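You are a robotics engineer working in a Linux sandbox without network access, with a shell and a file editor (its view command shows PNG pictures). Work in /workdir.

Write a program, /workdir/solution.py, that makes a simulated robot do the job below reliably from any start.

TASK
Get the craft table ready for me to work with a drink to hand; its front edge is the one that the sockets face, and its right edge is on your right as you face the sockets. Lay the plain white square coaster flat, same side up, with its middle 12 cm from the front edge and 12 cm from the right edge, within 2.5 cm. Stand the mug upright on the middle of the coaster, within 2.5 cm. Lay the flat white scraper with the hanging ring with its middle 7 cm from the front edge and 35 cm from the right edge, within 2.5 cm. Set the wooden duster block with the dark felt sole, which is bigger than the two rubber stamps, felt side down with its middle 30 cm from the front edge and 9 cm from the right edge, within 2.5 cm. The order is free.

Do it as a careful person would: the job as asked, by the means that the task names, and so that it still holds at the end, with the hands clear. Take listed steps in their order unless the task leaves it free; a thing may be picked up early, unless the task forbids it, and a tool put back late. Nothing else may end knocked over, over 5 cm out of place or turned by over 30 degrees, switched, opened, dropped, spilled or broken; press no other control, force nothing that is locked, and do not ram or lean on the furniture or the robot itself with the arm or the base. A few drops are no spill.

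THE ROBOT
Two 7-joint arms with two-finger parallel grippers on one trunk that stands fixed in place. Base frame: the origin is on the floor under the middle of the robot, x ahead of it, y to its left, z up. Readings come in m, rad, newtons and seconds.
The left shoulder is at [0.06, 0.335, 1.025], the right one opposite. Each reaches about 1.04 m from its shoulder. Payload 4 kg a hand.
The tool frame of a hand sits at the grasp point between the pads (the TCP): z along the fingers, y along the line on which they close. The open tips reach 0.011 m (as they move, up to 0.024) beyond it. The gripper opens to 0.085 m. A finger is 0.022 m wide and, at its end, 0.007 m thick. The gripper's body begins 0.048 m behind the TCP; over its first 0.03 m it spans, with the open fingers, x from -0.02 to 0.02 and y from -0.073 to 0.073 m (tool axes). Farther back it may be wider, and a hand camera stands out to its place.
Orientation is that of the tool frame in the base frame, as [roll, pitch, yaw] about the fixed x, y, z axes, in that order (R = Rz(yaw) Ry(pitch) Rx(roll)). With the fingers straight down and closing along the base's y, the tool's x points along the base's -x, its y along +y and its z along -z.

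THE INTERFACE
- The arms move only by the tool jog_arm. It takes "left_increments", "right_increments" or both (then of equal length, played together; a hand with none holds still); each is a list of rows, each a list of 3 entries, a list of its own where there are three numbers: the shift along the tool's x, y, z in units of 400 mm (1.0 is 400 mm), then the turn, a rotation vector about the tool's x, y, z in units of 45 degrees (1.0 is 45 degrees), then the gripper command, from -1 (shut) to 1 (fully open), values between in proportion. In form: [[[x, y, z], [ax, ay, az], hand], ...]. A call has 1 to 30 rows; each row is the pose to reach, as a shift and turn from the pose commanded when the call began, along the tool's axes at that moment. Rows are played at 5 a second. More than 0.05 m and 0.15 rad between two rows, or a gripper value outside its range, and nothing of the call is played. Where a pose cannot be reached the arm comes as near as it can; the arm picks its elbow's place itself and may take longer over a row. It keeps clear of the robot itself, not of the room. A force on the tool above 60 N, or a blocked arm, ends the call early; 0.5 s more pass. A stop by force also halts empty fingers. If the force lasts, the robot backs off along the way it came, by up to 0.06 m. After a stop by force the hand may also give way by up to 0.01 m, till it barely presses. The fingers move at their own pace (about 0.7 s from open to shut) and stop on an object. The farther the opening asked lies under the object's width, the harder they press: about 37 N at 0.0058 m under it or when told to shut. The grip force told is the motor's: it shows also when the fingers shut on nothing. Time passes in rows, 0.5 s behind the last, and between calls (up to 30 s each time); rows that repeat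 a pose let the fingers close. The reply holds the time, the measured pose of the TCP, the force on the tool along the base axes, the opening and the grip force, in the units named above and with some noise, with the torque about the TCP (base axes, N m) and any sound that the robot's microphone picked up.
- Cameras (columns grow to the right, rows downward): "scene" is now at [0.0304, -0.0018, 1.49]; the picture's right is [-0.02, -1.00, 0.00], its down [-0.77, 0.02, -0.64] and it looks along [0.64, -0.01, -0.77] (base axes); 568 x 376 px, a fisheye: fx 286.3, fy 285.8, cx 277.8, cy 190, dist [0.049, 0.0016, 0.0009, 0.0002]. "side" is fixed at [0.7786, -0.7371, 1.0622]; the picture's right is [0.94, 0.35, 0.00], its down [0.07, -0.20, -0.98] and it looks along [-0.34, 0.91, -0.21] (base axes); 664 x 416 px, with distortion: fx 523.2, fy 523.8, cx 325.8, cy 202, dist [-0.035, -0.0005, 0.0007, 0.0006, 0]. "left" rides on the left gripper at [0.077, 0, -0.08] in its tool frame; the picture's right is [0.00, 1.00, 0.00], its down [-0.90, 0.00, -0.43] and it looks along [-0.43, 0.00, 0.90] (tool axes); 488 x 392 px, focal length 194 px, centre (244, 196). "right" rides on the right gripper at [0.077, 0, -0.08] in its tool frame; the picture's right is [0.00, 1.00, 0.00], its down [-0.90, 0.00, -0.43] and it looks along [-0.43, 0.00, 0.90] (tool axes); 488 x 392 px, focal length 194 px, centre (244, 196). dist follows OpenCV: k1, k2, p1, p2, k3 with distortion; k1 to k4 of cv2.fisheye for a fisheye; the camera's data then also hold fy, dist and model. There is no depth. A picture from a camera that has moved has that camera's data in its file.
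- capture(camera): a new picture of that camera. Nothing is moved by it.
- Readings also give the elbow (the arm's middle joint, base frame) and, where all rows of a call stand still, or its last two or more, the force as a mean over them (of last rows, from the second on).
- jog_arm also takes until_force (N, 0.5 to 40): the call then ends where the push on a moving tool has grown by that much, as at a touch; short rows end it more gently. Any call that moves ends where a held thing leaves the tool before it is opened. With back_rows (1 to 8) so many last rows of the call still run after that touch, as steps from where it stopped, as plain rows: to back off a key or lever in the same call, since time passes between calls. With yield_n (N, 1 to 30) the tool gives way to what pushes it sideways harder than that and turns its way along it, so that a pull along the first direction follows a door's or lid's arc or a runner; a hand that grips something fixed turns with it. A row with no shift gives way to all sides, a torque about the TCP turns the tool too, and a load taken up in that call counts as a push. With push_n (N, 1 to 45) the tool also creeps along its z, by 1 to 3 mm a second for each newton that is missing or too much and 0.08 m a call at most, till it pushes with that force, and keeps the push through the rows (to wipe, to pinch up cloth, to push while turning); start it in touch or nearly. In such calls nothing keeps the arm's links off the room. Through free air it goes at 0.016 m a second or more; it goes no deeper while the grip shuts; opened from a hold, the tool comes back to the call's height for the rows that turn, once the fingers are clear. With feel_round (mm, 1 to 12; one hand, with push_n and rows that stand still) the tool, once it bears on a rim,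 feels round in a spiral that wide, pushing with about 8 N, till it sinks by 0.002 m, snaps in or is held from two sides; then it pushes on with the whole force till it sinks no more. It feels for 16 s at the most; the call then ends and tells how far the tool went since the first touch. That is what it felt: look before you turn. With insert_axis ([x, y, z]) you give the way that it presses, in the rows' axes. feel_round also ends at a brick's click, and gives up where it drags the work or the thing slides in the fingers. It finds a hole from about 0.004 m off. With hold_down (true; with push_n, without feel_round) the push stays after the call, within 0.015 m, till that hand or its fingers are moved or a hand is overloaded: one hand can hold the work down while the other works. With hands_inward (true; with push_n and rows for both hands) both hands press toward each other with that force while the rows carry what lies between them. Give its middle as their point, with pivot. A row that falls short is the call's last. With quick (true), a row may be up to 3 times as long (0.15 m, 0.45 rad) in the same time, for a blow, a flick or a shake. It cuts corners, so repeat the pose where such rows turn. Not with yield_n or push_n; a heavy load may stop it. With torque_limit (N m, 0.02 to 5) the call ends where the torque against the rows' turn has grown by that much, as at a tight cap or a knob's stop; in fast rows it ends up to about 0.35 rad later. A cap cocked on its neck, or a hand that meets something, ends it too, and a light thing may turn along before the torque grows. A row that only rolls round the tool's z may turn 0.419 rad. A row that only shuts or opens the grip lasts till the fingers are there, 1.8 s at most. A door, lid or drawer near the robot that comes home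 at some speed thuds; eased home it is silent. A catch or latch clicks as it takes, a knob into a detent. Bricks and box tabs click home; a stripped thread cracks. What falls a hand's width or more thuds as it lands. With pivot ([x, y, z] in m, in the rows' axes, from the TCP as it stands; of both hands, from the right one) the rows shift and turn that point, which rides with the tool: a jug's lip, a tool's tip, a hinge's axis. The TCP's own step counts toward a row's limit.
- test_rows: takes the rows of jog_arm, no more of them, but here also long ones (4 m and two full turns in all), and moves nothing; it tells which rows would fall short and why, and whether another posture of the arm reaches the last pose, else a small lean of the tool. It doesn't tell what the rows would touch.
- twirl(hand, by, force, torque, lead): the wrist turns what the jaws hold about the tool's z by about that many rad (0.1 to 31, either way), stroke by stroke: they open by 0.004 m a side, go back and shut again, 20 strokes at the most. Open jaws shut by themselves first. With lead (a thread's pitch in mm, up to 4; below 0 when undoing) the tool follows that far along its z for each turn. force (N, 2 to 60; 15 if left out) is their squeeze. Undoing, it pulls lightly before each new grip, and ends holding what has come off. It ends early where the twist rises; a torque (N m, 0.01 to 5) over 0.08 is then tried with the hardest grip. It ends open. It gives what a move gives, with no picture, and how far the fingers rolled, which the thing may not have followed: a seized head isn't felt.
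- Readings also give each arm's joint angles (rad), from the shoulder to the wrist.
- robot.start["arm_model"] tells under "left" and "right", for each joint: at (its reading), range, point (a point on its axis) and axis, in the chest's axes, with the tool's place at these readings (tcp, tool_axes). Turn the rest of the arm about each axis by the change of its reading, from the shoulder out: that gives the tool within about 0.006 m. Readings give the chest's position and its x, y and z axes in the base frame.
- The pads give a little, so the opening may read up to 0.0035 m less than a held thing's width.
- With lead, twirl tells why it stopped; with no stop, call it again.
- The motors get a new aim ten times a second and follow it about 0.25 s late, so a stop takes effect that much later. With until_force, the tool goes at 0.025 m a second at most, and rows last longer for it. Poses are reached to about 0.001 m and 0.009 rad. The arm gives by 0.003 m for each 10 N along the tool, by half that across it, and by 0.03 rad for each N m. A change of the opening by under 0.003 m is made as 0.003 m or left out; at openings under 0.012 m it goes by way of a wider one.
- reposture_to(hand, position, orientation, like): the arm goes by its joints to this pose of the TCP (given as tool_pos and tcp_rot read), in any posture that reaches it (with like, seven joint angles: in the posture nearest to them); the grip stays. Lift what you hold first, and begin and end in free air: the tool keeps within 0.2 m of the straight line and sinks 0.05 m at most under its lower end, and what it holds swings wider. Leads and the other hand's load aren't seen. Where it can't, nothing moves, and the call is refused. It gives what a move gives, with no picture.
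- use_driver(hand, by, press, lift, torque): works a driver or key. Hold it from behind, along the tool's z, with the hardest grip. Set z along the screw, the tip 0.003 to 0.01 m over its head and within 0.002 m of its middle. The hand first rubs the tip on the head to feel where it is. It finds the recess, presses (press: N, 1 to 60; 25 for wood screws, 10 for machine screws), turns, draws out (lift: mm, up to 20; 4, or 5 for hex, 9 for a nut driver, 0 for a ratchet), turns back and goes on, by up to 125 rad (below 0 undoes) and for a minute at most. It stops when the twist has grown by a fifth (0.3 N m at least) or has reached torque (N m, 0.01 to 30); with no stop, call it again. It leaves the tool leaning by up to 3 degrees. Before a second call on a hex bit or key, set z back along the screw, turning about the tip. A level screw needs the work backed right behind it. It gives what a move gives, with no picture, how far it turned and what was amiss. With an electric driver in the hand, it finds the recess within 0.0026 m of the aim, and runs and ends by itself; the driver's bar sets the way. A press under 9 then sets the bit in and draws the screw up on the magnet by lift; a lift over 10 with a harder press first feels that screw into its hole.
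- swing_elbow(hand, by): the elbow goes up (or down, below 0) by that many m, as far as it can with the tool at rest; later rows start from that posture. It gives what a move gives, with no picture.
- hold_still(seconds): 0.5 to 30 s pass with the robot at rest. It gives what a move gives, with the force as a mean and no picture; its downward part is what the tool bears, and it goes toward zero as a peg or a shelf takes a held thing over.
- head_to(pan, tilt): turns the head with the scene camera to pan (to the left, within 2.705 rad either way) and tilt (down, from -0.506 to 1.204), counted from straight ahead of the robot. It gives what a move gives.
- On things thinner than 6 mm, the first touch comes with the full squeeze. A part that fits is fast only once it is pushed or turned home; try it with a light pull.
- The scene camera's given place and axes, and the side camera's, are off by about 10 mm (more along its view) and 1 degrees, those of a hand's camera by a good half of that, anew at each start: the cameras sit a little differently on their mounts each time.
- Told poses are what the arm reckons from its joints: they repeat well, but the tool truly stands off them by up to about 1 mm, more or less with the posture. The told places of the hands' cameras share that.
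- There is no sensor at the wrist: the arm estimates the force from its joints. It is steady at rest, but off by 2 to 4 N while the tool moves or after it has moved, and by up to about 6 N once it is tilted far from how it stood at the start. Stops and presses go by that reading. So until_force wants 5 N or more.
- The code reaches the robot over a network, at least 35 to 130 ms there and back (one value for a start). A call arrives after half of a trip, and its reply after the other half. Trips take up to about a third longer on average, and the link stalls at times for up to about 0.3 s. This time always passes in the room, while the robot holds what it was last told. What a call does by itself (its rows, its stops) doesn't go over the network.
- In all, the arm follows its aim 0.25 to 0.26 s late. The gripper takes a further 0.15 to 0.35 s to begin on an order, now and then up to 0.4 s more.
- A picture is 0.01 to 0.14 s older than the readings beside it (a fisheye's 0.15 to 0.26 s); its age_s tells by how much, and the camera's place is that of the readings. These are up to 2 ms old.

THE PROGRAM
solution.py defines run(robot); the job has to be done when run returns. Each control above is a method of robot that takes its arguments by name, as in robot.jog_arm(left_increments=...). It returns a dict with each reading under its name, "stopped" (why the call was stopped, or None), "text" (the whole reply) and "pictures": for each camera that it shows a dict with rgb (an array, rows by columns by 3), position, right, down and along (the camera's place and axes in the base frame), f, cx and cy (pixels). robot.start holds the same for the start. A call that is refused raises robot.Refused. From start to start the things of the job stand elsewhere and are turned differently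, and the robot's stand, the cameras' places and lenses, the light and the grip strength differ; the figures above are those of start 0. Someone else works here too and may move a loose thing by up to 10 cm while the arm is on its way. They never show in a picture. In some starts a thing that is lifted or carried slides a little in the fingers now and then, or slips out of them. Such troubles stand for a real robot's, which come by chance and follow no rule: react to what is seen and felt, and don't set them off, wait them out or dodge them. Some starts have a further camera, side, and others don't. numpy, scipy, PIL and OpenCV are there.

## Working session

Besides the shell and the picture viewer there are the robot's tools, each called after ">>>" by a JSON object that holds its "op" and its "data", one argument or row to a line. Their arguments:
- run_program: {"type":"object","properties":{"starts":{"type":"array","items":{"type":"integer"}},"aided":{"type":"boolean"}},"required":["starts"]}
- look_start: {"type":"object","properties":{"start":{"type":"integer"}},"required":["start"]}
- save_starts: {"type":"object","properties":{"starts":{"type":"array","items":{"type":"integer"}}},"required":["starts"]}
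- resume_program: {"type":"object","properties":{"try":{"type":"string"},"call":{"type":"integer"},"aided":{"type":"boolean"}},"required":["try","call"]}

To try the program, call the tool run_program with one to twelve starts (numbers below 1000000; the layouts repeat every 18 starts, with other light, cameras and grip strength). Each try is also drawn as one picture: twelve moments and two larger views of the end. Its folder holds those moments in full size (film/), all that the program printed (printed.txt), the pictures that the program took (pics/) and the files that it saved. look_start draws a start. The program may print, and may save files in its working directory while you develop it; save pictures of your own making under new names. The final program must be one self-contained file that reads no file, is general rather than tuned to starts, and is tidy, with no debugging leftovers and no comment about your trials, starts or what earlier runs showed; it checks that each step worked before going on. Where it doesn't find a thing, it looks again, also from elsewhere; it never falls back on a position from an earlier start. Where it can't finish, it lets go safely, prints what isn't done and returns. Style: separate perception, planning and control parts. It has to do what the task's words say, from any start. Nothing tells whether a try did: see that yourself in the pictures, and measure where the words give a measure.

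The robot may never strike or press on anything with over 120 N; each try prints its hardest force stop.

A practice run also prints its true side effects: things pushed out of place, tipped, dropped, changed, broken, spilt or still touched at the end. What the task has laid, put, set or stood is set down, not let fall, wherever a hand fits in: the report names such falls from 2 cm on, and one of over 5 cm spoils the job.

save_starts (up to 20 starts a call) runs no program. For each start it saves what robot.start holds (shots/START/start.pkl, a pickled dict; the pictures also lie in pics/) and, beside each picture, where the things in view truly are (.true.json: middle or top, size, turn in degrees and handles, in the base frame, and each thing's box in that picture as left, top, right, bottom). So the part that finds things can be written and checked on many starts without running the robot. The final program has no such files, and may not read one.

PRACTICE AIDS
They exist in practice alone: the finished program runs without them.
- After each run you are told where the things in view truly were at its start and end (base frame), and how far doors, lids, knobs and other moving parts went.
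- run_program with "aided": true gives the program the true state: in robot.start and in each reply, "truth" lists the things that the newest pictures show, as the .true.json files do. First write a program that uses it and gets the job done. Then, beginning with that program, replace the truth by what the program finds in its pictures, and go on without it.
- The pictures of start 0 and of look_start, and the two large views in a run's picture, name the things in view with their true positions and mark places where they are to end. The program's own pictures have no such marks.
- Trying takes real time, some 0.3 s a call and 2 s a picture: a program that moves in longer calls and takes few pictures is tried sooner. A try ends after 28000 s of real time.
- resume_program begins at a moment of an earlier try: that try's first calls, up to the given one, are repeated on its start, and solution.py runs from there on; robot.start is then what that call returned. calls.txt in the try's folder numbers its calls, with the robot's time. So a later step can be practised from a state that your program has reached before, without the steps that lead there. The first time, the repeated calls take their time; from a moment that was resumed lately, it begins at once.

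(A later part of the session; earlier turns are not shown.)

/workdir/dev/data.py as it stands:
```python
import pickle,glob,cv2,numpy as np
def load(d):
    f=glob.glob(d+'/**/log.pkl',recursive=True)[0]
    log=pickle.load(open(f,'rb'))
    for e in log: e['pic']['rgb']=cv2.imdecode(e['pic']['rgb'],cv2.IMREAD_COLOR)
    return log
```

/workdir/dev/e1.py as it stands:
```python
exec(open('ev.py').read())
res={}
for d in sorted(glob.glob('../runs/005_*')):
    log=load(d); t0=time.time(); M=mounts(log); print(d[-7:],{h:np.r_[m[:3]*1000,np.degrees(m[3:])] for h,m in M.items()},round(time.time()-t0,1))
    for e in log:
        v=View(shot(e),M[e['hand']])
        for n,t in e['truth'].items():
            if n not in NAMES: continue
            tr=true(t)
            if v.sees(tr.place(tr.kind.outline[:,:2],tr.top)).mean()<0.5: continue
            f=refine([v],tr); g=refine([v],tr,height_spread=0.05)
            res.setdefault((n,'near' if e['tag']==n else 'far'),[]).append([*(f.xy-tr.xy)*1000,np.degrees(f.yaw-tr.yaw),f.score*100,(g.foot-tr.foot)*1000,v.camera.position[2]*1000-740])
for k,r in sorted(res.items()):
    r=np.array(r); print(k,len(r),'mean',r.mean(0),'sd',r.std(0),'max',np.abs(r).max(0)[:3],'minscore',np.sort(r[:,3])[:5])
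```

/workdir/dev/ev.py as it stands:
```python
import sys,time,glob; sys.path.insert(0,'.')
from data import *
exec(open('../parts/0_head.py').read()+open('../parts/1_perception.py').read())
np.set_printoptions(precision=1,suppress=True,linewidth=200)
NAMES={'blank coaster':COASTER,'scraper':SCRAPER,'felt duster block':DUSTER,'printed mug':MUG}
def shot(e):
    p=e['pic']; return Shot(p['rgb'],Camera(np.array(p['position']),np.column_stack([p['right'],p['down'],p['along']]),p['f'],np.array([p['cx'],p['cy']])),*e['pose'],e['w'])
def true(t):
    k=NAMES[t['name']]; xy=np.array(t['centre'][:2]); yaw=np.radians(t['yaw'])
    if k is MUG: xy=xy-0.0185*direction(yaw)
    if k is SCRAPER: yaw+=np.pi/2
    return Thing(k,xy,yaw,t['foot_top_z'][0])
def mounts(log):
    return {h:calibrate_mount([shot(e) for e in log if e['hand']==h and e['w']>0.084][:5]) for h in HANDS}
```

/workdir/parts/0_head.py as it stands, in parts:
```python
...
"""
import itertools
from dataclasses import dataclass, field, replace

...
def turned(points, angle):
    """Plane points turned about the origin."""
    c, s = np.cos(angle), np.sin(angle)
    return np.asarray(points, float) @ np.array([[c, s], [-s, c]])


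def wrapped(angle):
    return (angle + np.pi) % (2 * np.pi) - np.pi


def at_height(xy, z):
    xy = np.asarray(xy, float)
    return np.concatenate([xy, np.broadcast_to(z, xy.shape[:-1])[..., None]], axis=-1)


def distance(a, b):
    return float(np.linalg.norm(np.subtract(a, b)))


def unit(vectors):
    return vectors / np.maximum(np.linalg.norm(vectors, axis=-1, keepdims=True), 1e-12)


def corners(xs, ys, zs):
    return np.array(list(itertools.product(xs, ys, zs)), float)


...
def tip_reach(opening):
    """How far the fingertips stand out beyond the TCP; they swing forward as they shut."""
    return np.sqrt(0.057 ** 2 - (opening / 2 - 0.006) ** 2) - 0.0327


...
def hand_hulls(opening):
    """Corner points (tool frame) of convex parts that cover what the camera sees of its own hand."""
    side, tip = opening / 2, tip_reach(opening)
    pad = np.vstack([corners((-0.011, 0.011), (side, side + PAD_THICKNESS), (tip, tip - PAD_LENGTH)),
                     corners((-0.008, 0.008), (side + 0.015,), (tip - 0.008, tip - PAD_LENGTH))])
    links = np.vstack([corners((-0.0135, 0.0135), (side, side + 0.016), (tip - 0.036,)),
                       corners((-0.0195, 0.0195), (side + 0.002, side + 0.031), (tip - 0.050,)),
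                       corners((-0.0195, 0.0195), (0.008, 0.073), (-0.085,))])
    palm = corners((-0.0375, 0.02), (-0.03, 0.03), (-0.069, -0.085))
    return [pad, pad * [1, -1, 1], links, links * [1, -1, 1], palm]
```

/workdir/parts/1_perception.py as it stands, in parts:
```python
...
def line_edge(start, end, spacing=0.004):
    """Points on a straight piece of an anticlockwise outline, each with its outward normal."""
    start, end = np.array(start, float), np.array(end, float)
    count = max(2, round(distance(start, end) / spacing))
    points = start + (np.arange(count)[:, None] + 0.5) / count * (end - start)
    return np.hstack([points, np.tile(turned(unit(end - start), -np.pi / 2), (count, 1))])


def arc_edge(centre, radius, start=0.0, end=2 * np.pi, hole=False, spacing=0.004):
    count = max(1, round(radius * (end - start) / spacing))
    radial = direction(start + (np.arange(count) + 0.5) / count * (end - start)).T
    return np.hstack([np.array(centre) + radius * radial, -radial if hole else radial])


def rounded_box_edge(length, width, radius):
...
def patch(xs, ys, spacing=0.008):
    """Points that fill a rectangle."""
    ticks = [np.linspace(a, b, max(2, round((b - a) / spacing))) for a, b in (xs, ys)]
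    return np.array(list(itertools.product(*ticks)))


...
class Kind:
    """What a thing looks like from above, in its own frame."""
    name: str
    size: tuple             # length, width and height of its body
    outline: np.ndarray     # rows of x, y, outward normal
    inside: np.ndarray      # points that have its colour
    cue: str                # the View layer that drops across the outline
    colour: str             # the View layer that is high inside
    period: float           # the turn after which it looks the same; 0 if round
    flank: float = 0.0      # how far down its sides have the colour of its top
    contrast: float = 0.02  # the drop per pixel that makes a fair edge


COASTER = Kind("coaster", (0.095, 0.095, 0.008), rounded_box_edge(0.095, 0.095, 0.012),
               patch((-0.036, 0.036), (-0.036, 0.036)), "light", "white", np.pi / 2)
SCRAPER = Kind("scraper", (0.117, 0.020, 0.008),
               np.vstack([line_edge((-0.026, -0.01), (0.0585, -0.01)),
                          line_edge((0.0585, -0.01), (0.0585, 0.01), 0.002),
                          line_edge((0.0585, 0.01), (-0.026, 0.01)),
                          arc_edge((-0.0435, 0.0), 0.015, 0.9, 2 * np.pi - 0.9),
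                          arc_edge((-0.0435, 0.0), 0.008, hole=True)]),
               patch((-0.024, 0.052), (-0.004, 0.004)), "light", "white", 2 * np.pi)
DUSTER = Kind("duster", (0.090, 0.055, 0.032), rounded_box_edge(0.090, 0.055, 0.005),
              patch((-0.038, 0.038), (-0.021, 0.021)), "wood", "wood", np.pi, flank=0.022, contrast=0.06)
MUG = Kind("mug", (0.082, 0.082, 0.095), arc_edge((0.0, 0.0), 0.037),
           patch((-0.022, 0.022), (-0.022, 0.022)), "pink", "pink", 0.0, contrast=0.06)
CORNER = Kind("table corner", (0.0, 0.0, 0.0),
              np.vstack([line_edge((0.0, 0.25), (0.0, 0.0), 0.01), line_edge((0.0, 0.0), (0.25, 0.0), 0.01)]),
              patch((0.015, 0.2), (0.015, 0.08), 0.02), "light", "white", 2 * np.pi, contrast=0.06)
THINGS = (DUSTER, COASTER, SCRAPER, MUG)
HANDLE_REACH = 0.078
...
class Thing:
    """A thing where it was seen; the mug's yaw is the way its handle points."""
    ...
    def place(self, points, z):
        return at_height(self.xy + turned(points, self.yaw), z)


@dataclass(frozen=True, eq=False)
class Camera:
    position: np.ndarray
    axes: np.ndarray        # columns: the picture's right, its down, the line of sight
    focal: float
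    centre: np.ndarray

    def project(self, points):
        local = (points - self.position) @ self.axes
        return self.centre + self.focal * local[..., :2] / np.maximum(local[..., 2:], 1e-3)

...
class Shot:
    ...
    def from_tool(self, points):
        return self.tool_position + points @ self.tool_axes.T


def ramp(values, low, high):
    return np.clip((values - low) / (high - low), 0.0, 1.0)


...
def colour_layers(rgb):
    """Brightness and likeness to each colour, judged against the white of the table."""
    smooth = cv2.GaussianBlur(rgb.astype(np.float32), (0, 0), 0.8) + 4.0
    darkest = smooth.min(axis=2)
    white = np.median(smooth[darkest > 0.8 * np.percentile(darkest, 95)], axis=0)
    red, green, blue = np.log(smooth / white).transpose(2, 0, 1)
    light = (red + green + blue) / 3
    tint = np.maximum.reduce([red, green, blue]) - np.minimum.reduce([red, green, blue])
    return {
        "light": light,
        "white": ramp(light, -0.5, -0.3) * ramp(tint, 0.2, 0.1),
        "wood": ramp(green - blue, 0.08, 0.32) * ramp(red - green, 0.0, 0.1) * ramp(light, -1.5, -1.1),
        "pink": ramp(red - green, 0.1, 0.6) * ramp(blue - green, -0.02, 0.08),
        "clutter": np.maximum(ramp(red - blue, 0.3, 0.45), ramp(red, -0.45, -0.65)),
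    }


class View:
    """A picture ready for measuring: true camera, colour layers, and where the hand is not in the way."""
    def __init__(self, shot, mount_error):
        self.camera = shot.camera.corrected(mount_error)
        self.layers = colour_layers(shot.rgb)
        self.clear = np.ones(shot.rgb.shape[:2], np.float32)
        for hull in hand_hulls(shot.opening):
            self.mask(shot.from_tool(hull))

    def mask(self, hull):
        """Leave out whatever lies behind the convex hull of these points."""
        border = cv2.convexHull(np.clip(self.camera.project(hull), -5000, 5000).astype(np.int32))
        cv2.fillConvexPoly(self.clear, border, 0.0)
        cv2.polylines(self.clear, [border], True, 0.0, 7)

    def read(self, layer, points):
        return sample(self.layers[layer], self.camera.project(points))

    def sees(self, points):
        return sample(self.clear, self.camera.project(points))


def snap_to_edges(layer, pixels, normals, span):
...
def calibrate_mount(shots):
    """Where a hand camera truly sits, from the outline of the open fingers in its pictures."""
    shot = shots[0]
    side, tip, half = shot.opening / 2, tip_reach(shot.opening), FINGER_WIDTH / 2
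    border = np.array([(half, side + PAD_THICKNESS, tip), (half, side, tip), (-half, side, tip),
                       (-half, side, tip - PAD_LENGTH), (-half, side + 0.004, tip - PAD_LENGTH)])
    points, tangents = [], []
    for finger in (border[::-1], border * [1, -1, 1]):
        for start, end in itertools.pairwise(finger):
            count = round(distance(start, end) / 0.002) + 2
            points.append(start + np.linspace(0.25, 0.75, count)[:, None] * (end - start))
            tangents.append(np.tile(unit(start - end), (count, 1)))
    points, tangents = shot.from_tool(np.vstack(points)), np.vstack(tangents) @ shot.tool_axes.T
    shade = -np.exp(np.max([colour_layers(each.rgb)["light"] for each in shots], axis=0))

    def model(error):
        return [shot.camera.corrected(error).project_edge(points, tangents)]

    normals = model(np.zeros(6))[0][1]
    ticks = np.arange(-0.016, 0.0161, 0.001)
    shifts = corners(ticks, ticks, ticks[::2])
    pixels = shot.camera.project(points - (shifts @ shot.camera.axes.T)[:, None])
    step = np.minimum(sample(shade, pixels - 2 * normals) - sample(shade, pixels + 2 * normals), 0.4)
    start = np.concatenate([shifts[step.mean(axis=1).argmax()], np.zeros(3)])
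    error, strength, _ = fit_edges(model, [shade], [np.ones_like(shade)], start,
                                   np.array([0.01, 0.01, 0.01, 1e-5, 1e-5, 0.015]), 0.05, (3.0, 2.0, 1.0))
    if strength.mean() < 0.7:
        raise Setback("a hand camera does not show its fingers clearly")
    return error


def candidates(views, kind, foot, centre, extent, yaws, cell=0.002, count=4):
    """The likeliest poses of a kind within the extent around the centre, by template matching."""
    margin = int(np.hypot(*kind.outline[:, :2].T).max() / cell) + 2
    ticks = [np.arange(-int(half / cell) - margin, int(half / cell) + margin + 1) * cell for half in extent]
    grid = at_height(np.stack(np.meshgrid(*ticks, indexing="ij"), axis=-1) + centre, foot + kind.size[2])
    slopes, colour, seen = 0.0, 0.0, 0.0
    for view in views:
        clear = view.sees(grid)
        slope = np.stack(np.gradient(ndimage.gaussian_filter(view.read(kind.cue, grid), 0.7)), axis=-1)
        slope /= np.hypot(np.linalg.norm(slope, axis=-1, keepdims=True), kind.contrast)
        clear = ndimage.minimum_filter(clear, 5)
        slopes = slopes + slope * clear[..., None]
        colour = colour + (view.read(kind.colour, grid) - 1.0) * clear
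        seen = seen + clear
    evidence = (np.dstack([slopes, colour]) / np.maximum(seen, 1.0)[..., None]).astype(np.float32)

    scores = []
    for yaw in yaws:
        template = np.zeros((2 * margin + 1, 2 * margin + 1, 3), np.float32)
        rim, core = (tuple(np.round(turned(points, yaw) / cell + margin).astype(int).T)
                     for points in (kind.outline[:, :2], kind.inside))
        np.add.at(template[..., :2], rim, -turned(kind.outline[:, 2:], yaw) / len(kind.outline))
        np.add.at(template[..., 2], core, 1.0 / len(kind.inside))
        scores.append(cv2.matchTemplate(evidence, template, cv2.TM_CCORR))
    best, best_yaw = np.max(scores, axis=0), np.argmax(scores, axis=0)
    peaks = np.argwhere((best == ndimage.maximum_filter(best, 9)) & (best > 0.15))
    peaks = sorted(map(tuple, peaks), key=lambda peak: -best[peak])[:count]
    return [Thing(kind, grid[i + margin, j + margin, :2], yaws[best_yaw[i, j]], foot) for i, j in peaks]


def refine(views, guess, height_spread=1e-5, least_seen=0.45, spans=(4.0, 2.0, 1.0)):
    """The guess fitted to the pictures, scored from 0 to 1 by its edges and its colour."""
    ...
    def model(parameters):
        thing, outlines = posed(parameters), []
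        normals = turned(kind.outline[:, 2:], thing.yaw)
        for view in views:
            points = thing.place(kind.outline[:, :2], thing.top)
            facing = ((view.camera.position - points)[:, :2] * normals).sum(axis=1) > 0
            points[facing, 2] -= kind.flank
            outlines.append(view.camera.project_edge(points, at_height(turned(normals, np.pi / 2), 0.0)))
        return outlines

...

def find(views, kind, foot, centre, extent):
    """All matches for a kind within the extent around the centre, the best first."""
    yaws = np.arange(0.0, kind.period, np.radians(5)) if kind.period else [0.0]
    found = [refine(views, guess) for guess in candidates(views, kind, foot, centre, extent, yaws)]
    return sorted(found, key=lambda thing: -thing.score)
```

```bash
cd /workdir/dev; python3 - <<'E'
import re
s=open('../parts/1_perception.py').read()
a=s.index('    side, tip, half = shot.opening / 2'); b=s.index('    points, tangents = [], []')
s=s[:a]+'''    side, tip = shot.opening / 2, tip_reach(shot.opening)
    border = np.array([(0.0079, side + 0.006, tip), (0.0079, side + 0.0007, tip), (-0.0116, side + 0.0007, tip),
                       (-0.011, side + 0.0004, tip - 0.038), (-0.011, side + 0.004, tip - 0.038)])
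'''+s[b:]
s=s.replace("np.array([0.01, 0.01, 0.01, 1e-5, 1e-5, 0.015]), 0.05","np.repeat([0.02, 0.003], 3), 0.05")
s=s.replace("arc_edge((0.0, 0.0), 0.037)","arc_edge((0.0, 0.0), 0.0362)")
s=s.replace("ticks = np.arange(-0.016, 0.0161, 0.001)\n    shifts = corners(ticks, ticks, ticks[::2])","ticks = np.arange(-0.016, 0.0161, 0.001)\n    shifts = corners(ticks, ticks, 2 * ticks)")
open('../parts/1_perception.py','w').write(s)
s=open('../parts/0_head.py').read()
s=s.replace("palm = corners((-0.0375, 0.02), (-0.03, 0.03), (-0.069, -0.085))","palm = corners((-0.01, 0.01), (-0.035, 0.035), (-0.048, -0.085))")
open('../parts/0_head.py','w').write(s)
E
python3 e1.py | cut -c1-170; cat > e5.py <<'E'
exec(open('ev.py').read())
ims=[]
for s in (18,20,22,25):
    log=load(f'../runs/005_start{s}'); M=mounts(log)
    for k,n in ((7,'scraper'),(5,'felt duster block'),(3,'felt duster block')):
        e=log[k]; v=View(shot(e),M[e['hand']]); th=true(e['truth'][n]); S=0.0004
        g=np.stack(np.meshgrid(np.arange(0.07,-0.07,-S),np.arange(0.04,-0.04,-S),indexing='ij'),-1)
        px=v.camera.project(th.place(g,th.top)).astype(np.float32)
        for src in ([e['pic']['rgb'][:,:,::-1]] if n=='scraper' else [e['pic']['rgb'][:,:,::-1],cv2.cvtColor((v.layers['wood']*255).astype(np.uint8),cv2.COLOR_GRAY2BGR)]):
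            im=cv2.remap(np.ascontiguousarray(src),px[...,0],px[...,1],cv2.INTER_CUBIC)
            for p in th.kind.outline: cv2.circle(im,(round((0.04-p[1])/S),round((0.07-p[0])/S)),1,(0,0,255),-1)
            ims.append(im)
cv2.imwrite('t.png',np.vstack([np.hstack(ims[:10]),np.hstack(ims[10:])]))
E
python3 e5.py
```

```text
start18 {'left': array([-1.6, -5.3, 13.2,  0. , -0. , -0.2]), 'right': array([ 4.7,  0.2,  6.9, -0. , -0. , -0.1])} 1.3
start19 {'left': array([-2.9,  5.5,  9.4, -0. ,  0.1,  0.6]), 'right': array([-0.4, -3.5,  3.6, -0. ,  0. , -0. ])} 1.2
start20 {'left': array([ 2.4,  5.3,  4. , -0. ,  0. ,  0.1]), 'right': array([-8.1,  0.2, -1.8, -0. ,  0. , -0. ])} 1.2
start21 {'left': array([  4.4,  -3.1, -10.9,  -0. ,   0. ,   0.3]), 'right': array([ 2.1, -1.4,  0.8,  0. ,  0. ,  0.3])} 1.2
start22 {'left': array([ 2.9,  2.6, -5.7, -0. , -0. , -0.6]), 'right': array([-4.8,  0.5, -5.2, -0. ,  0.1,  0.1])} 1.2
start23 {'left': array([ 0.7, -0.1, 13.1, -0. , -0. , -0.3]), 'right': array([ -0.5,  -0.6, -14.4,   0. ,  -0. ,  -0. ])} 1.2
start24 {'left': array([4.1, 1.3, 2.4, 0. , 0. , 0.3]), 'right': array([-0. , -0. ,  0.3, -0. ,  0. , -0.1])} 1.2
start25 {'left': array([-0.9,  1.8, -0.6, -0. ,  0.1,  0.4]), 'right': array([-0. ,  2.9,  3.8, -0. ,  0. , -0. ])} 1.6
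start26 {'left': array([-0.5,  4.4, -0.9,  0. , -0.1, -0.5]), 'right': array([ 1.9, -1.6, -9.5,  0. ,  0. ,  0.4])} 1.5
('blank coaster', 'far') 44 mean [  0.3   0.1   0.1  96.7  -0.6 340.5] sd [ 1.8  2.2  0.3  6.1  1.8 53. ] max [5.4 6.8 0.9] minscore [60.8 80.1 95.8 96.  96.4]
('blank coaster', 'near') 18 mean [  0.1  -0.2   0.1  98.5  -0.3 209.8] sd [ 0.8  0.6  0.3  0.6  0.5 38.4] max [2.7 1.4 0.5] minscore [97.  97.6 97.8 98.  98.3]
('felt duster block', 'far') 70 mean [ -0.3  -0.5  -0.1  44.6 -26.2 308.1] sd [ 2.9  1.8  5.  15.   9.5 74.1] max [ 9.7  6.6 12.5] minscore [17.9 19.8 19.9 20.8 20.9]
('felt duster block', 'near') 18 mean [  2.4   0.    1.4  51.2 -11.8 227.3] sd [ 0.5  0.6  2.9  9.8  2.  38.1] max [3.1 1.7 5.4] minscore [38.2 40.5 41.1 41.4 41.6]
('printed mug', 'far') 36 mean [  0.7   0.8   0.   96.9  -3.  359.5] sd [ 1.6  2.1  0.   3.3  5.5 55.1] max [4.9 4.7 0. ] minscore [81.3 92.7 92.8 93.5 94.5]
('printed mug', 'near') 18 mean [ -0.    0.1   0.   90.6  -0.2 276.5] sd [ 0.6  0.7  0.  21.4  2.4 38.3] max [1.8 2.1 0. ] minscore [ 2.9 91.2 91.4 92.4 92.4]
('scraper', 'far') 68 mean [  0.5   0.3  -0.2  82.1 -12.5 312.4] sd [ 1.7  1.4  0.7  9.1  6.4 66.4] max [5.6 4.3 2.4] minscore [62.5 64.2 64.2 66.1 66.8]
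('scraper', 'near') 18 mean [  0.8  -0.1  -0.2  86.4  -7.1 214.5] sd [ 0.7  0.4  0.3  4.2  1.7 38.1] max [2.  0.7 0.8] minscore [78.3 79.9 80.9 82.3 83.4]
```

View /workdir/dev/t.png

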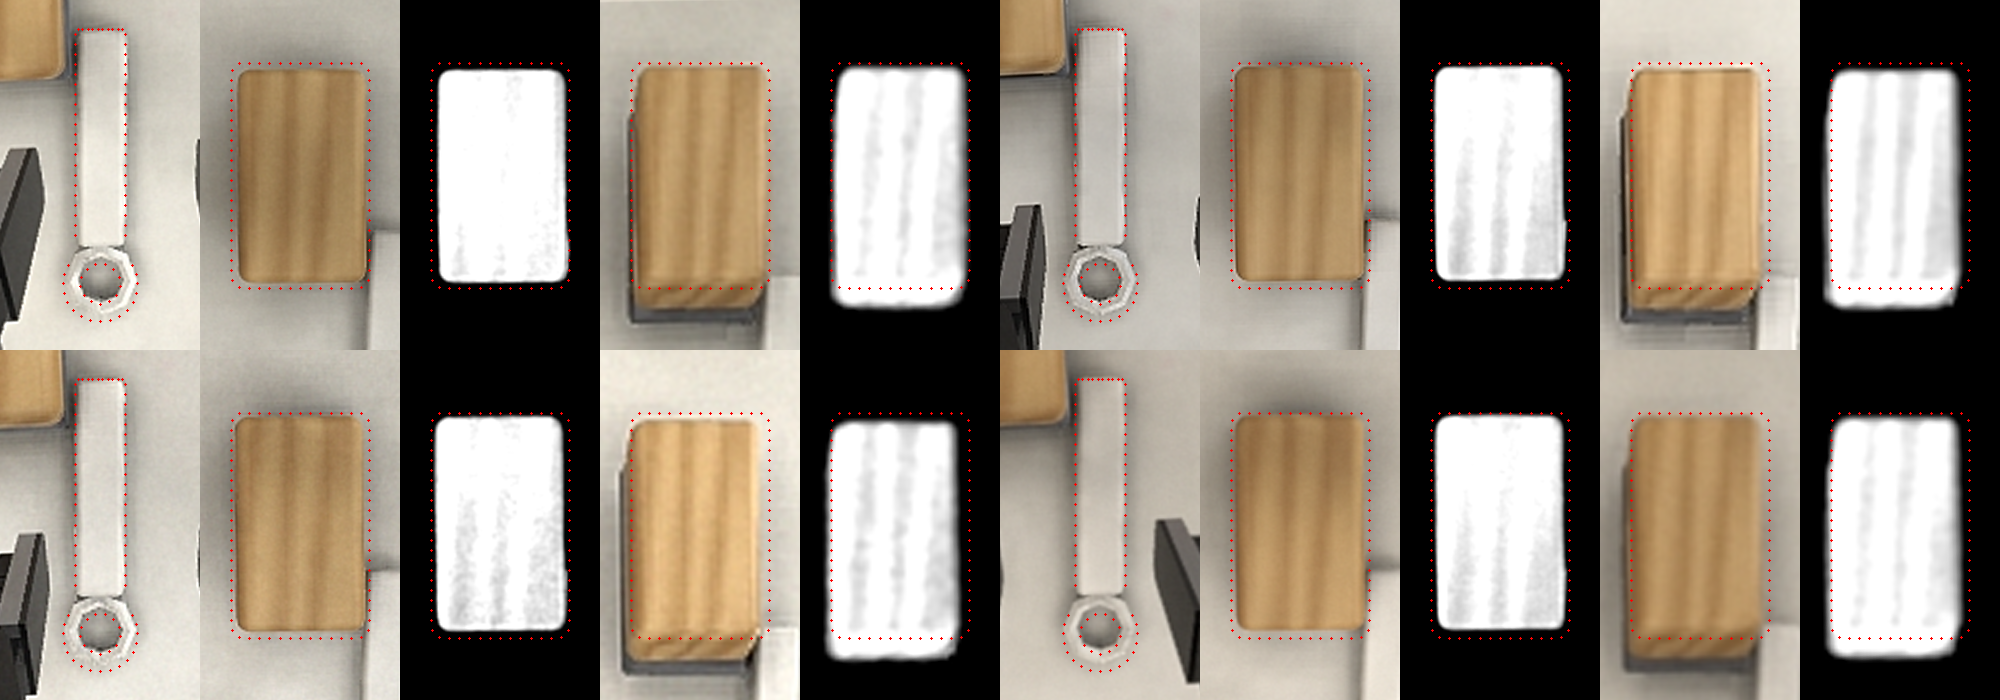

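```bash
cd /workdir/dev; python3 - <<'E'
s=open('../parts/1_perception.py').read()
a=s.index('    size: tuple  '); b=s.index('THINGS = (')
s=s[:a]+'''    size: tuple             # length, width and height of its body
    outline: np.ndarray     # rows of x, y and the outward normal
    levels: tuple           # height of the outline on the sides away from the camera and on those facing it
    inside: np.ndarray      # points that have its colour
    cue: str                # the colour layer that drops across the outline
    contrast: float         # the drop per pixel that makes a fair edge
    colour: str             # the colour layer that is high inside
    period: float           # the turn after which it looks the same; 0 if round


COASTER = Kind("coaster", (0.095, 0.095, 0.008), rounded_box_edge(0.095, 0.095, 0.012), (0.008, 0.008),
               patch((-0.036, 0.036), (-0.036, 0.036)), "light", 0.02, "white", np.pi / 2)
SCRAPER = Kind("scraper", (0.117, 0.020, 0.008),
               np.vstack([line_edge((-0.026, -0.0091), (0.058, -0.0091)),
                          line_edge((0.058, -0.0091), (0.058, 0.0091), 0.002),
                          line_edge((0.058, 0.0091), (-0.026, 0.0091)),
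                          arc_edge((-0.0425, 0.0), 0.0137, 0.9, 2 * np.pi - 0.9),
                          arc_edge((-0.0425, 0.0), 0.0085, hole=True)]), (0.007, 0.007),
               patch((-0.024, 0.052), (-0.004, 0.004)), "light", 0.02, "white", 2 * np.pi)
DUSTER = Kind("duster", (0.090, 0.055, 0.032), rounded_box_edge(0.0865, 0.0525, 0.006), (0.027, 0.011),
              patch((-0.036, 0.036), (-0.019, 0.019)), "wood", 0.06, "wood", np.pi)
MUG = Kind("mug", (0.082, 0.082, 0.095), arc_edge((0.0, 0.0), 0.0362), (0.095, 0.095),
           patch((-0.022, 0.022), (-0.022, 0.022)), "pink", 0.06, "pink", 0.0)
CORNER = Kind("table corner", (0.0, 0.0, 0.0),
              np.vstack([line_edge((0.0, 0.35), (0.0, 0.0), 0.01), line_edge((0.0, 0.0), (0.3, 0.0), 0.01)]),
              (0.0, 0.0), patch((0.015, 0.2), (0.015, 0.08), 0.02), "light", 0.06, "white", 2 * np.pi)
'''+s[b:]
s=s.replace("foot + kind.size[2])\n    slopes","foot + kind.levels[0])\n    slopes")
s=s.replace('''thing.place(kind.outline[:, :2], thing.top)''','''thing.place(kind.outline[:, :2], thing.foot + kind.levels[0])''')
s=s.replace("points[facing, 2] -= kind.flank","points[facing, 2] = thing.foot + kind.levels[1]")
s=s.replace("ramp(green - blue, 0.08, 0.32)","ramp(green - blue, 0.06, 0.28)")
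open('../parts/1_perception.py','w').write(s)
E
python3 e1.py | tail -8| cut -c1-170; cat > e6.py <<'E'
exec(open('ev.py').read())
res={}; T=0
for d in sorted(glob.glob(sys.argv[1])):
    log=load(d); M=mounts(log)
    for i,e in enumerate(log):
        v=View(shot(e),M[e['hand']])
        for n,k in NAMES.items():
            tr=true(e['known'][n]) if n in e['known'] else None
            if tr is None: continue
            vis=v.sees(tr.place(tr.kind.outline[:,:2],tr.top)).mean()
            t0=time.time(); F=find([v],k,0.74,v.camera.position[:2]+[0.08,0],(0.25,0.35)); T+=time.time()-t0
            good=[f.score for f in F if distance(f.xy,tr.xy)<0.012]; bad=[f for f in F if distance(f.xy,tr.xy)>=0.012]
            inroi=np.all(np.abs(tr.xy-v.camera.position[:2]-[0.08,0])<[0.25,0.35])
            if vis>0.5 and inroi: res.setdefault((n,'true'),[]).append((round(-max(good+[0]),2),d[-2:],i))
            X=np.array(log[-1]['known']['craft table top']['top'][:2])-[0.42,0.76]
            if bad: res.setdefault((n,'false'),[]).append((round(bad[0].score,2),d[-2:],i,np.round(bad[0].xy-X,2).tolist()))
for k,r in sorted(res.items()): print(k,len(r),[(float(a[0]),*a[1:]) for a in sorted(r,reverse=True)[:6]])
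print(T)
E
python3 e6.py '../runs/005_*'
```

```text
('blank coaster', 'far') 44 mean [  0.3   0.1   0.1  96.7  -0.6 340.5] sd [ 1.8  2.2  0.3  6.1  1.8 53. ] max [5.4 6.8 0.9] minscore [60.8 80.1 95.8 96.  96.4]
('blank coaster', 'near') 18 mean [  0.1  -0.2   0.1  98.5  -0.3 209.8] sd [ 0.8  0.6  0.3  0.6  0.5 38.4] max [2.7 1.4 0.5] minscore [97.  97.6 97.8 98.  98.3]
('felt duster block', 'far') 70 mean [  2.1   0.5   0.3  90.9   2.  308.1] sd [ 2.3  1.9  0.4 12.4  2.5 74.1] max [7.7 5.4 1.5] minscore [58.  60.  61.1 65.3 65.6]
('felt duster block', 'near') 18 mean [ -0.1   0.3   0.7  97.7   3.  227.3] sd [ 0.7  0.5  0.2  4.   1.  38.1] max [1.3 1.3 1.1] minscore [81.3 96.7 98.2 98.2 98.4]
('printed mug', 'far') 36 mean [  0.7   0.8   0.   96.9  -3.  359.5] sd [ 1.6  2.1  0.   3.3  5.5 55.1] max [4.9 4.7 0. ] minscore [81.3 92.7 92.8 93.5 94.5]
('printed mug', 'near') 18 mean [ -0.    0.1   0.   90.6  -0.2 276.5] sd [ 0.6  0.7  0.  21.4  2.4 38.3] max [1.8 2.1 0. ] minscore [ 2.9 91.2 91.4 92.4 92.4]
('scraper', 'far') 68 mean [  0.1   0.1  -0.2  87.5  -1.5 312.4] sd [ 1.6  1.3  0.6 10.   6.7 66.4] max [3.8 4.3 1.7] minscore [63.5 66.2 69.3 70.1 70.1]
('scraper', 'near') 18 mean [  0.4  -0.2  -0.1  97.   -0.3 214.5] sd [ 0.7  0.4  0.2  1.   0.8 38.1] max [1.5 0.8 0.4] minscore [95.6 95.8 95.9 95.9 96.2]
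('blank coaster', 'false') 126 [(0.6899999976158142, '26', 4, [0.61, 0.38]), (0.6899999976158142, '23', 4, [0.61, 0.37]), (0.6899999976158142, '19', 5, [0.22, 0.29]), (0.6100000143051147, '18', 5, [0.22, 0.29]), (0.6000000238418579, '23', 1, [0.05, 0.71]), (0.5899999737739563, '26', 2, [0.05, 0.38])]
('blank coaster', 'true') 55 [(-0.800000011920929, '20', 3), (-0.9599999785423279, '26', 9), (-0.9599999785423279, '26', 1), (-0.9599999785423279, '24', 9), (-0.9700000286102295, '26', 10), (-0.9700000286102295, '26', 8)]
('felt duster block', 'false') 124 [(1.0, '20', 3, [0.31, 0.39]), (0.9900000095367432, '26', 3, [0.31, 0.39]), (0.9900000095367432, '25', 3, [0.31, 0.39]), (0.9900000095367432, '24', 3, [0.31, 0.39]), (0.9900000095367432, '22', 3, [0.31, 0.39]), (0.9900000095367432, '19', 3, [0.31, 0.39])]
('felt duster block', 'true') 84 [(0.0, '26', 9), (0.0, '25', 13), (0.0, '25', 12), (0.0, '25', 9), (0.0, '24', 9), (0.0, '23', 9)]
('printed mug', 'false') 36 [(0.9599999785423279, '23', 13, [0.07, 0.44]), (0.6399999856948853, '26', 1, [0.36, 1.09]), (0.5899999737739563, '25', 1, [0.33, 1.11]), (0.5799999833106995, '24', 1, [0.33, 1.08]), (0.5799999833106995, '23', 1, [0.33, 1.06]), (0.5799999833106995, '19', 1, [0.36, 1.09])]
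('printed mug', 'true') 51 [(0.0, '23', 13), (-0.8100000023841858, '23', 9), (-0.9100000262260437, '24', 13), (-0.9100000262260437, '18', 13), (-0.9200000166893005, '22', 13), (-0.9300000071525574, '26', 3)]
('scraper', 'false') 126 [(0.8100000023841858, '22', 0, [0.25, 0.23]), (0.8100000023841858, '20', 2, [0.26, 0.23]), (0.8100000023841858, '18', 0, [0.26, 0.23]), (0.800000011920929, '23', 2, [0.25, 0.23]), (0.800000011920929, '21', 2, [0.25, 0.23]), (0.800000011920929, '20', 0, [0.26, 0.23])]
('scraper', 'true') 78 [(0.0, '22', 9), (0.0, '21', 9), (0.0, '20', 9), (-0.699999988079071, '21', 13), (-0.7099999785423279, '24', 9), (-0.7200000286102295, '22', 12)]
369.38675570487976
```

```bash
cd /workdir/dev; cat > e7.py <<'E'
exec(open('ev.py').read())
ims=[]
for s in range(18,27):
    log=load(f'../runs/005_start{s}'); M=mounts(log); n='printed mug'; c=0
    for e in log[::-1][1:]:
        if n not in e['truth']: continue
        v=View(shot(e),M[e['hand']]); th=true(e['truth'][n]); S=0.001
        if v.sees(th.place(MUG.outline[:,:2],th.top)).mean()<0.8 or c>=3: continue
        g=np.stack(np.meshgrid(np.arange(0.1,-0.1,-S),np.arange(0.1,-0.1,-S),indexing='ij'),-1)
        px=v.camera.project(at_height(th.xy+g,th.foot+0.075)).astype(np.float32); c+=1
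        im=cv2.remap(np.clip(200+v.layers['light']*350,0,255).astype(np.uint8),px[...,0],px[...,1],cv2.INTER_CUBIC); ims.append(im)
while len(ims)%9: ims.append(ims[0]*0)
cv2.imwrite('t.png',np.vstack([np.hstack(ims[k:k+9]) for k in range(0,len(ims),9)]))
E
python3 e7.py
```

```text
(no output)
```

View /workdir/dev/t.png

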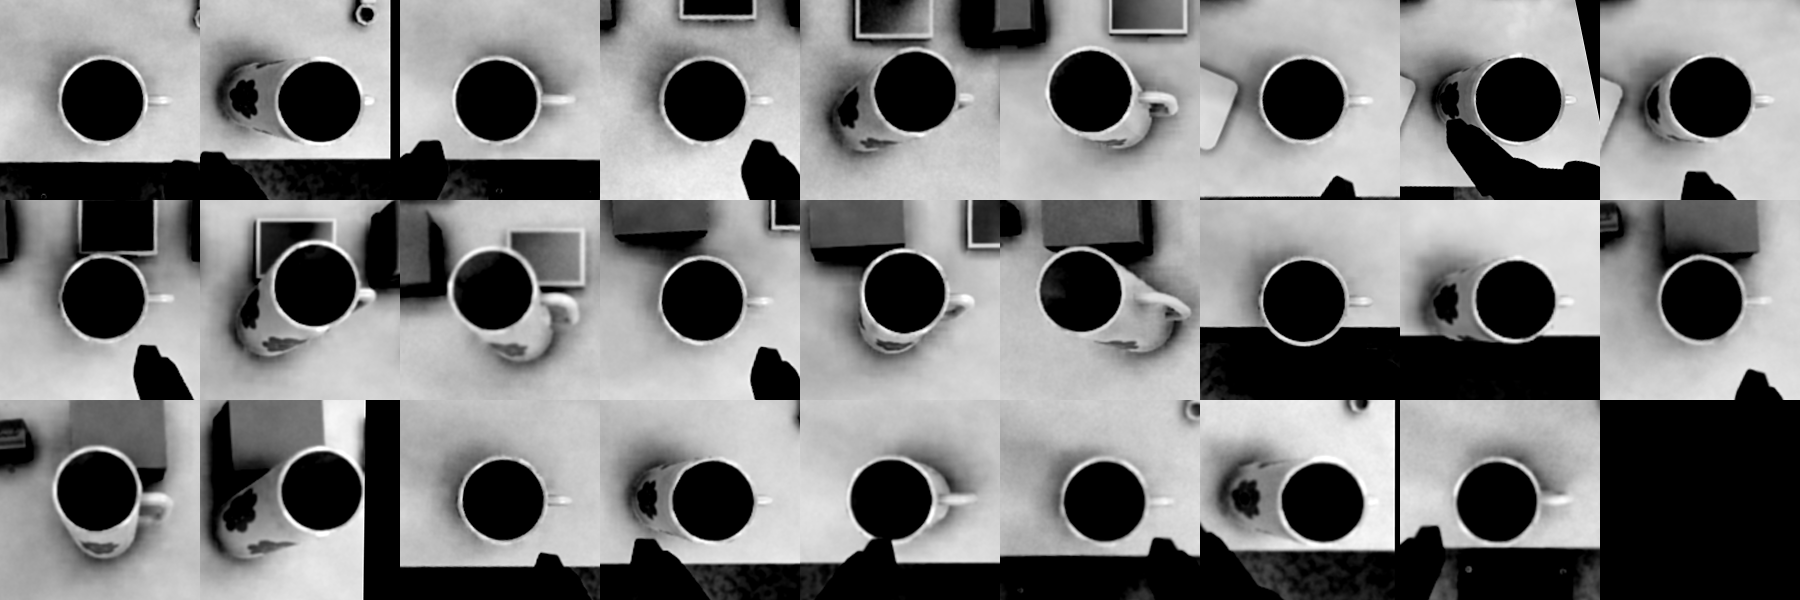

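```bash
cd /workdir/dev; python3 - <<'E'
s=open('../parts/1_perception.py').read()
s=s[:s.index('def find(views')]
s=s.replace('''        "clutter": np.maximum''','''        "felt": ramp(light, -0.35, -0.7) * ramp(red - blue, 0.45, 0.25),
        "clutter": np.maximum''')
s=s.replace('''        return at_height(self.xy + turned(points, self.yaw), z)
''','''        return at_height(self.xy + turned(points, self.yaw), z)

    def border(self):
        """Points round all of its footprint, in its own frame."""
        length, width, _ = self.kind.size
        if self.kind is MUG:
            handle = [(x, y) for x in (0.055, HANDLE_REACH) for y in (-0.005, 0.005)]
            return np.vstack([arc_edge((0.0, 0.0), width / 2, spacing=0.01)[:, :2], handle])
        return rounded_box_edge(length, width, 0.005)[::2, :2]

    def hull(self):
        return np.vstack([self.place(self.border(), z) for z in (self.foot, self.top)])
''')
s=s.replace('''        self.layers = colour_layers(shot.rgb)
        self.clear = np.ones(shot.rgb.shape[:2], np.float32)
        for hull in hand_hulls(shot.opening):
            self.mask(shot.from_tool(hull))

    def mask(self, hull):
        """Leave out whatever lies behind the convex hull of these points."""
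        border = cv2.convexHull(np.clip(self.camera.project(hull), -5000, 5000).astype(np.int32))
        cv2.fillConvexPoly(self.clear, border, 0.0)
        cv2.polylines(self.clear, [border], True, 0.0, 7)
''','''        self.layers = colour_layers(shot.rgb)
        self.clear = np.ones(shot.rgb.shape[:2], np.float32)
        for hull in hand_hulls(shot.opening):
            self._mask(shot.from_tool(hull), 7)

    def _mask(self, hull, seam):
        border = cv2.convexHull(np.clip(self.camera.project(hull), -5000, 5000).round().astype(np.int32))
        cv2.fillConvexPoly(self.clear, border, 0.0)
        cv2.polylines(self.clear, [border], True, 0.0, seam)

    def past(self, things, seam=3):
        """This view without the parts that these things hide."""
        view = copy.copy(self)
        view.clear = self.clear.copy()
        for thing in things:
            view._mask(thing.hull(), seam)
        return view
''')
s+='''def felt_score(views, duster):
    """How much of a dark sole shows under the sides that are seen at a slant; 1 if there are none."""
    edge = rounded_box_edge(*DUSTER.size[:2], 0.004)
    normals = turned(edge[:, 2:], duster.yaw)
    dark, seen = 3.0, 3.0
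    for view in views:
        strips = [duster.place(edge[:, :2], duster.foot + height) for height in (0.0, 0.003, 0.006)]
        towards = view.camera.position - strips[0]
        weight = ((towards[:, :2] * normals).sum(axis=1) > 0.3 * towards[:, 2]) * view.sees(strips[0])
        dark += (weight * np.max([view.read("felt", strip) for strip in strips], axis=0)).sum()
        seen += weight.sum()
    return float(ramp(dark / seen, 0.1, 0.4))


def handle_direction(views, mug, expected=None):
    """The way the handle points: a bright ridge that stands out from the wall."""
    angles = np.radians(np.arange(0, 360, 3))
    bars = np.array([[[turned((radius, side), angle) for radius in np.arange(0.048, 0.067, 0.003)]
                      for angle in angles] for side in (-0.0075, 0.0, 0.0075)])
    points = at_height(mug.xy + bars, mug.foot + 0.077)
    score = np.zeros(len(angles))
    for view in views:
        left, middle, right = view.read("light", points)
        ridge = np.clip(np.minimum(middle - left, middle - right) / 0.05, -0.5, 1.0)
        steepness = unit(view.camera.position - at_height(mug.xy, mug.top))[2]
        score += steepness ** 4 * (ridge * view.sees(points).min(axis=0) * view.read("white", points[1])).mean(axis=1)
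    if expected is not None:
        score += 0.35 * np.exp(-(wrapped(angles - expected) / 0.4) ** 2)
    return wrapped(angles[ndimage.gaussian_filter1d(score, 1.0, mode="wrap").argmax()])


def find(views, kind, foot, centre, extent):
    """The best match for a kind within the extent around the centre, or None."""
    yaws = np.arange(0.0, kind.period, np.radians(5)) if kind.period else [0.0]
    found = [refine(views, guess) for guess in candidates(views, kind, foot, centre, extent, yaws)]
    if kind is DUSTER:
        found = [replace(thing, score=thing.score * felt_score(views, thing)) for thing in found]
    return max(found, key=lambda thing: thing.score, default=None)


@dataclass(frozen=True, eq=False)
class Table:
    """The table top, by its front right corner."""
    corner: np.ndarray
    yaw: float
    height: float

    def spot(self, measures):
        """The place that lies so far from the front edge and from the right edge."""
        return self.corner + turned(measures, self.yaw)

    def measures(self, xy):
        return turned(xy - self.corner, -self.yaw)


def spot_table(view, height):
    """A first rough table from one picture, or None."""
    guesses = candidates([view], CORNER, height, view.camera.position[:2], (0.35, 0.5),
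                         np.radians(np.arange(-30, 31, 3)), cell=0.005, count=2)
    found = [refine([view], guess, spans=(8.0, 4.0, 2.0, 1.0)) for guess in guesses]
    best = max(found, key=lambda thing: thing.score, default=None)
    return Table(best.xy, best.yaw, height) if best and best.score > 0.6 else None


def measure_table(views, rough):
    """Corner, turn and height of the table from its two edges as seen from several places, or None."""
    fitted = refine(views, Thing(CORNER, rough.corner, rough.yaw, rough.height),
                    height_spread=0.05, spans=(16.0, 8.0, 4.0, 2.0, 1.0))
    return Table(fitted.xy, fitted.yaw, fitted.foot) if fitted.score > 0.5 else None


class Clutter:
    """All else on the table, as slices of the space that no picture shows to be empty."""
    CELL = 0.005
    SLICES = ((0.002, 0.014), (0.014, 0.035), (0.035, 0.07), (0.07, 0.11), (0.11, 0.2))

    def __init__(self, views, table, things):
        self.table = table
        measures = self.CELL * np.moveaxis(np.indices((130, 280)), 0, -1)
        spots = table.spot(measures)
        views = [view.past(things, seam=9) for view in views]
        standing = measures.min(axis=-1) > 0.02
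        self.slices = []
        for level, top in self.SLICES:
            points = at_height(spots, table.height + level)
            seen = np.array([view.sees(points) > 0.99 for view in views])
            coloured = np.array([view.read("clutter", points) > 0.5 for view in views])
            filled = standing & (seen & coloured).any(axis=0) & ~(seen & ~coloured).any(axis=0)
            filled = ndimage.binary_opening(filled, np.ones((2, 2)))
            if filled.any():
                away = ndimage.distance_transform_edt(~filled) - ndimage.distance_transform_edt(filled)
                self.slices.append((away * self.CELL - 0.008, table.height + top))
            standing = ndimage.binary_dilation(filled, iterations=int(1 + level / self.CELL))

    def obstacles(self, xy):
        """For each slice, the level distance of the places from it, and its top."""
        cells = np.moveaxis(self.table.measures(xy) / self.CELL, -1, 0)
        return [(ndimage.map_coordinates(away, cells, order=1, mode="nearest"), top) for away, top in self.slices]


'''
open('../parts/1_perception.py','w').write(s)
s=open('../parts/0_head.py').read().replace("import itertools\n","import copy\nimport itertools\n"); open('../parts/0_head.py','w').write(s)
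E
cat > e8.py <<'E'
exec(open('ev.py').read())
ims=[]
for d in sorted(glob.glob(sys.argv[1])):
    log=load(d); M=mounts(log); X=np.array(log[-1]['known']['craft table top']['top'][:2])-[0.42,0.76]; t0=time.time()
    r=spot_table(View(shot(log[0]),np.zeros(6)),0.75)
    sv=[e for e in log if e['tag'] in('home','survey')]; V=[View(shot(e),M[e['hand']]) for e in sv]
    T=measure_table([v for v,e in zip(V,sv) if e['hand']=='right'],r)
    out=f"{d[-2:]} rough {(r.corner-X)*1000} fine {(T.corner-X)*1000} {np.degrees(T.yaw):.2f} z {T.height*1000-740:.1f}"
    found=[]; K=sv[-1]['known']
    for n in ('printed mug','felt duster block','blank coaster','scraper'):
        k=NAMES[n]; vs=[v.past([f for f in found if f.top>T.height+0.02]) for v in V]
        f=find(vs,k,T.height,T.spot((0.25,0.62)),(0.25,0.62)); tr=true(K[n])
        if k is MUG: f=replace(f,yaw=handle_direction(V,f))
        found.append(f); p=k.period or 2*np.pi
        out+=f" | {k.name} {f.score:.2f} {distance(f.xy,tr.xy)*1000:.0f}mm {np.degrees((f.yaw-tr.yaw+p/2)%p-p/2):.0f}"
        if k is DUSTER:
            g=find(vs,k,T.height,T.spot((0.3,0.72)),(0.15,0.38)); out+=f" (false {g.score:.2f})"
    C=Clutter(V,T,found); print(out,round(time.time()-t0,1))
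    H=np.zeros((130,280))
    for away,top in C.slices: H[away<-0.004]=top-T.height
    ims.append(cv2.resize(cv2.applyColorMap((np.sqrt(H/0.2)*255).astype(np.uint8)[::-1,::-1],cv2.COLORMAP_JET),None,fx=2,fy=2,interpolation=0))
cv2.imwrite('t.png',np.vstack([np.hstack(ims[k:k+3]) for k in range(0,6,3)]))
E
python3 e8.py '../runs/005_*'
```

```text
18 rough [2.2 6.4] fine [0.5 0.8] -0.36 z 0.9 | mug 0.98 1mm 0 | duster 0.91 2mm 0 (false 0.54) | coaster 0.97 1mm 0 | scraper 0.94 1mm -0 6.3
19 rough [-0.1  3.8] fine [1.4 0.5] -0.07 z -0.1 | mug 0.94 2mm 0 | duster 0.78 4mm 1 (false 0.43) | coaster 0.98 1mm -0 | scraper 0.94 2mm -0 6.2
20 rough [ 5.2 -2.2] fine [0.4 0.9] -0.01 z 0.1 | mug 0.91 1mm 0 | duster 0.87 3mm 0 (false 0.36) | coaster 0.86 1mm 0 | scraper 0.90 1mm 0 6.8
21 rough [-1.1  2.8] fine [-2.1 -1.7] 0.09 z -0.4 | mug 0.72 4mm -3 | duster 0.78 1mm -0 (false 0.36) | coaster 0.98 5mm -0 | scraper 0.80 2mm 0 7.2
22 rough [ 4.3 -3. ] fine [-0.   0.5] 0.07 z -0.3 | mug 0.80 1mm 0 | duster 0.77 2mm 1 (false 0.45) | coaster 0.98 1mm 0 | scraper 0.84 1mm 1 7.9
23 rough [-3.4  1.9] fine [-1.6 -1.9] 0.07 z 0.8 | mug 0.95 1mm -174 | duster 0.83 1mm 0 (false 0.08) | coaster 0.98 1mm 0 | scraper 0.89 3mm -0 6.2
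24 rough [0.4 5.3] fine [-0.2  1.7] -0.45 z -2.2 | mug 0.80 1mm 3 | duster 0.62 3mm -0 (false 0.43) | coaster 0.96 2mm 0 | scraper 0.84 3mm -0 6.5
25 rough [2.6 4.9] fine [0. 0.] -0.14 z -1.9 | mug 0.75 3mm 0 | duster 0.74 4mm 0 (false 0.27) | coaster 0.81 0mm 0 | scraper 0.91 3mm -0 6.1
26 rough [8.5 6.8] fine [1.  0.3] -0.10 z 2.3 | mug 0.95 0mm 0 | duster 0.90 3mm 0 (false 0.31) | coaster 0.92 3mm -0 | scraper 0.86 1mm 1 7.1
```

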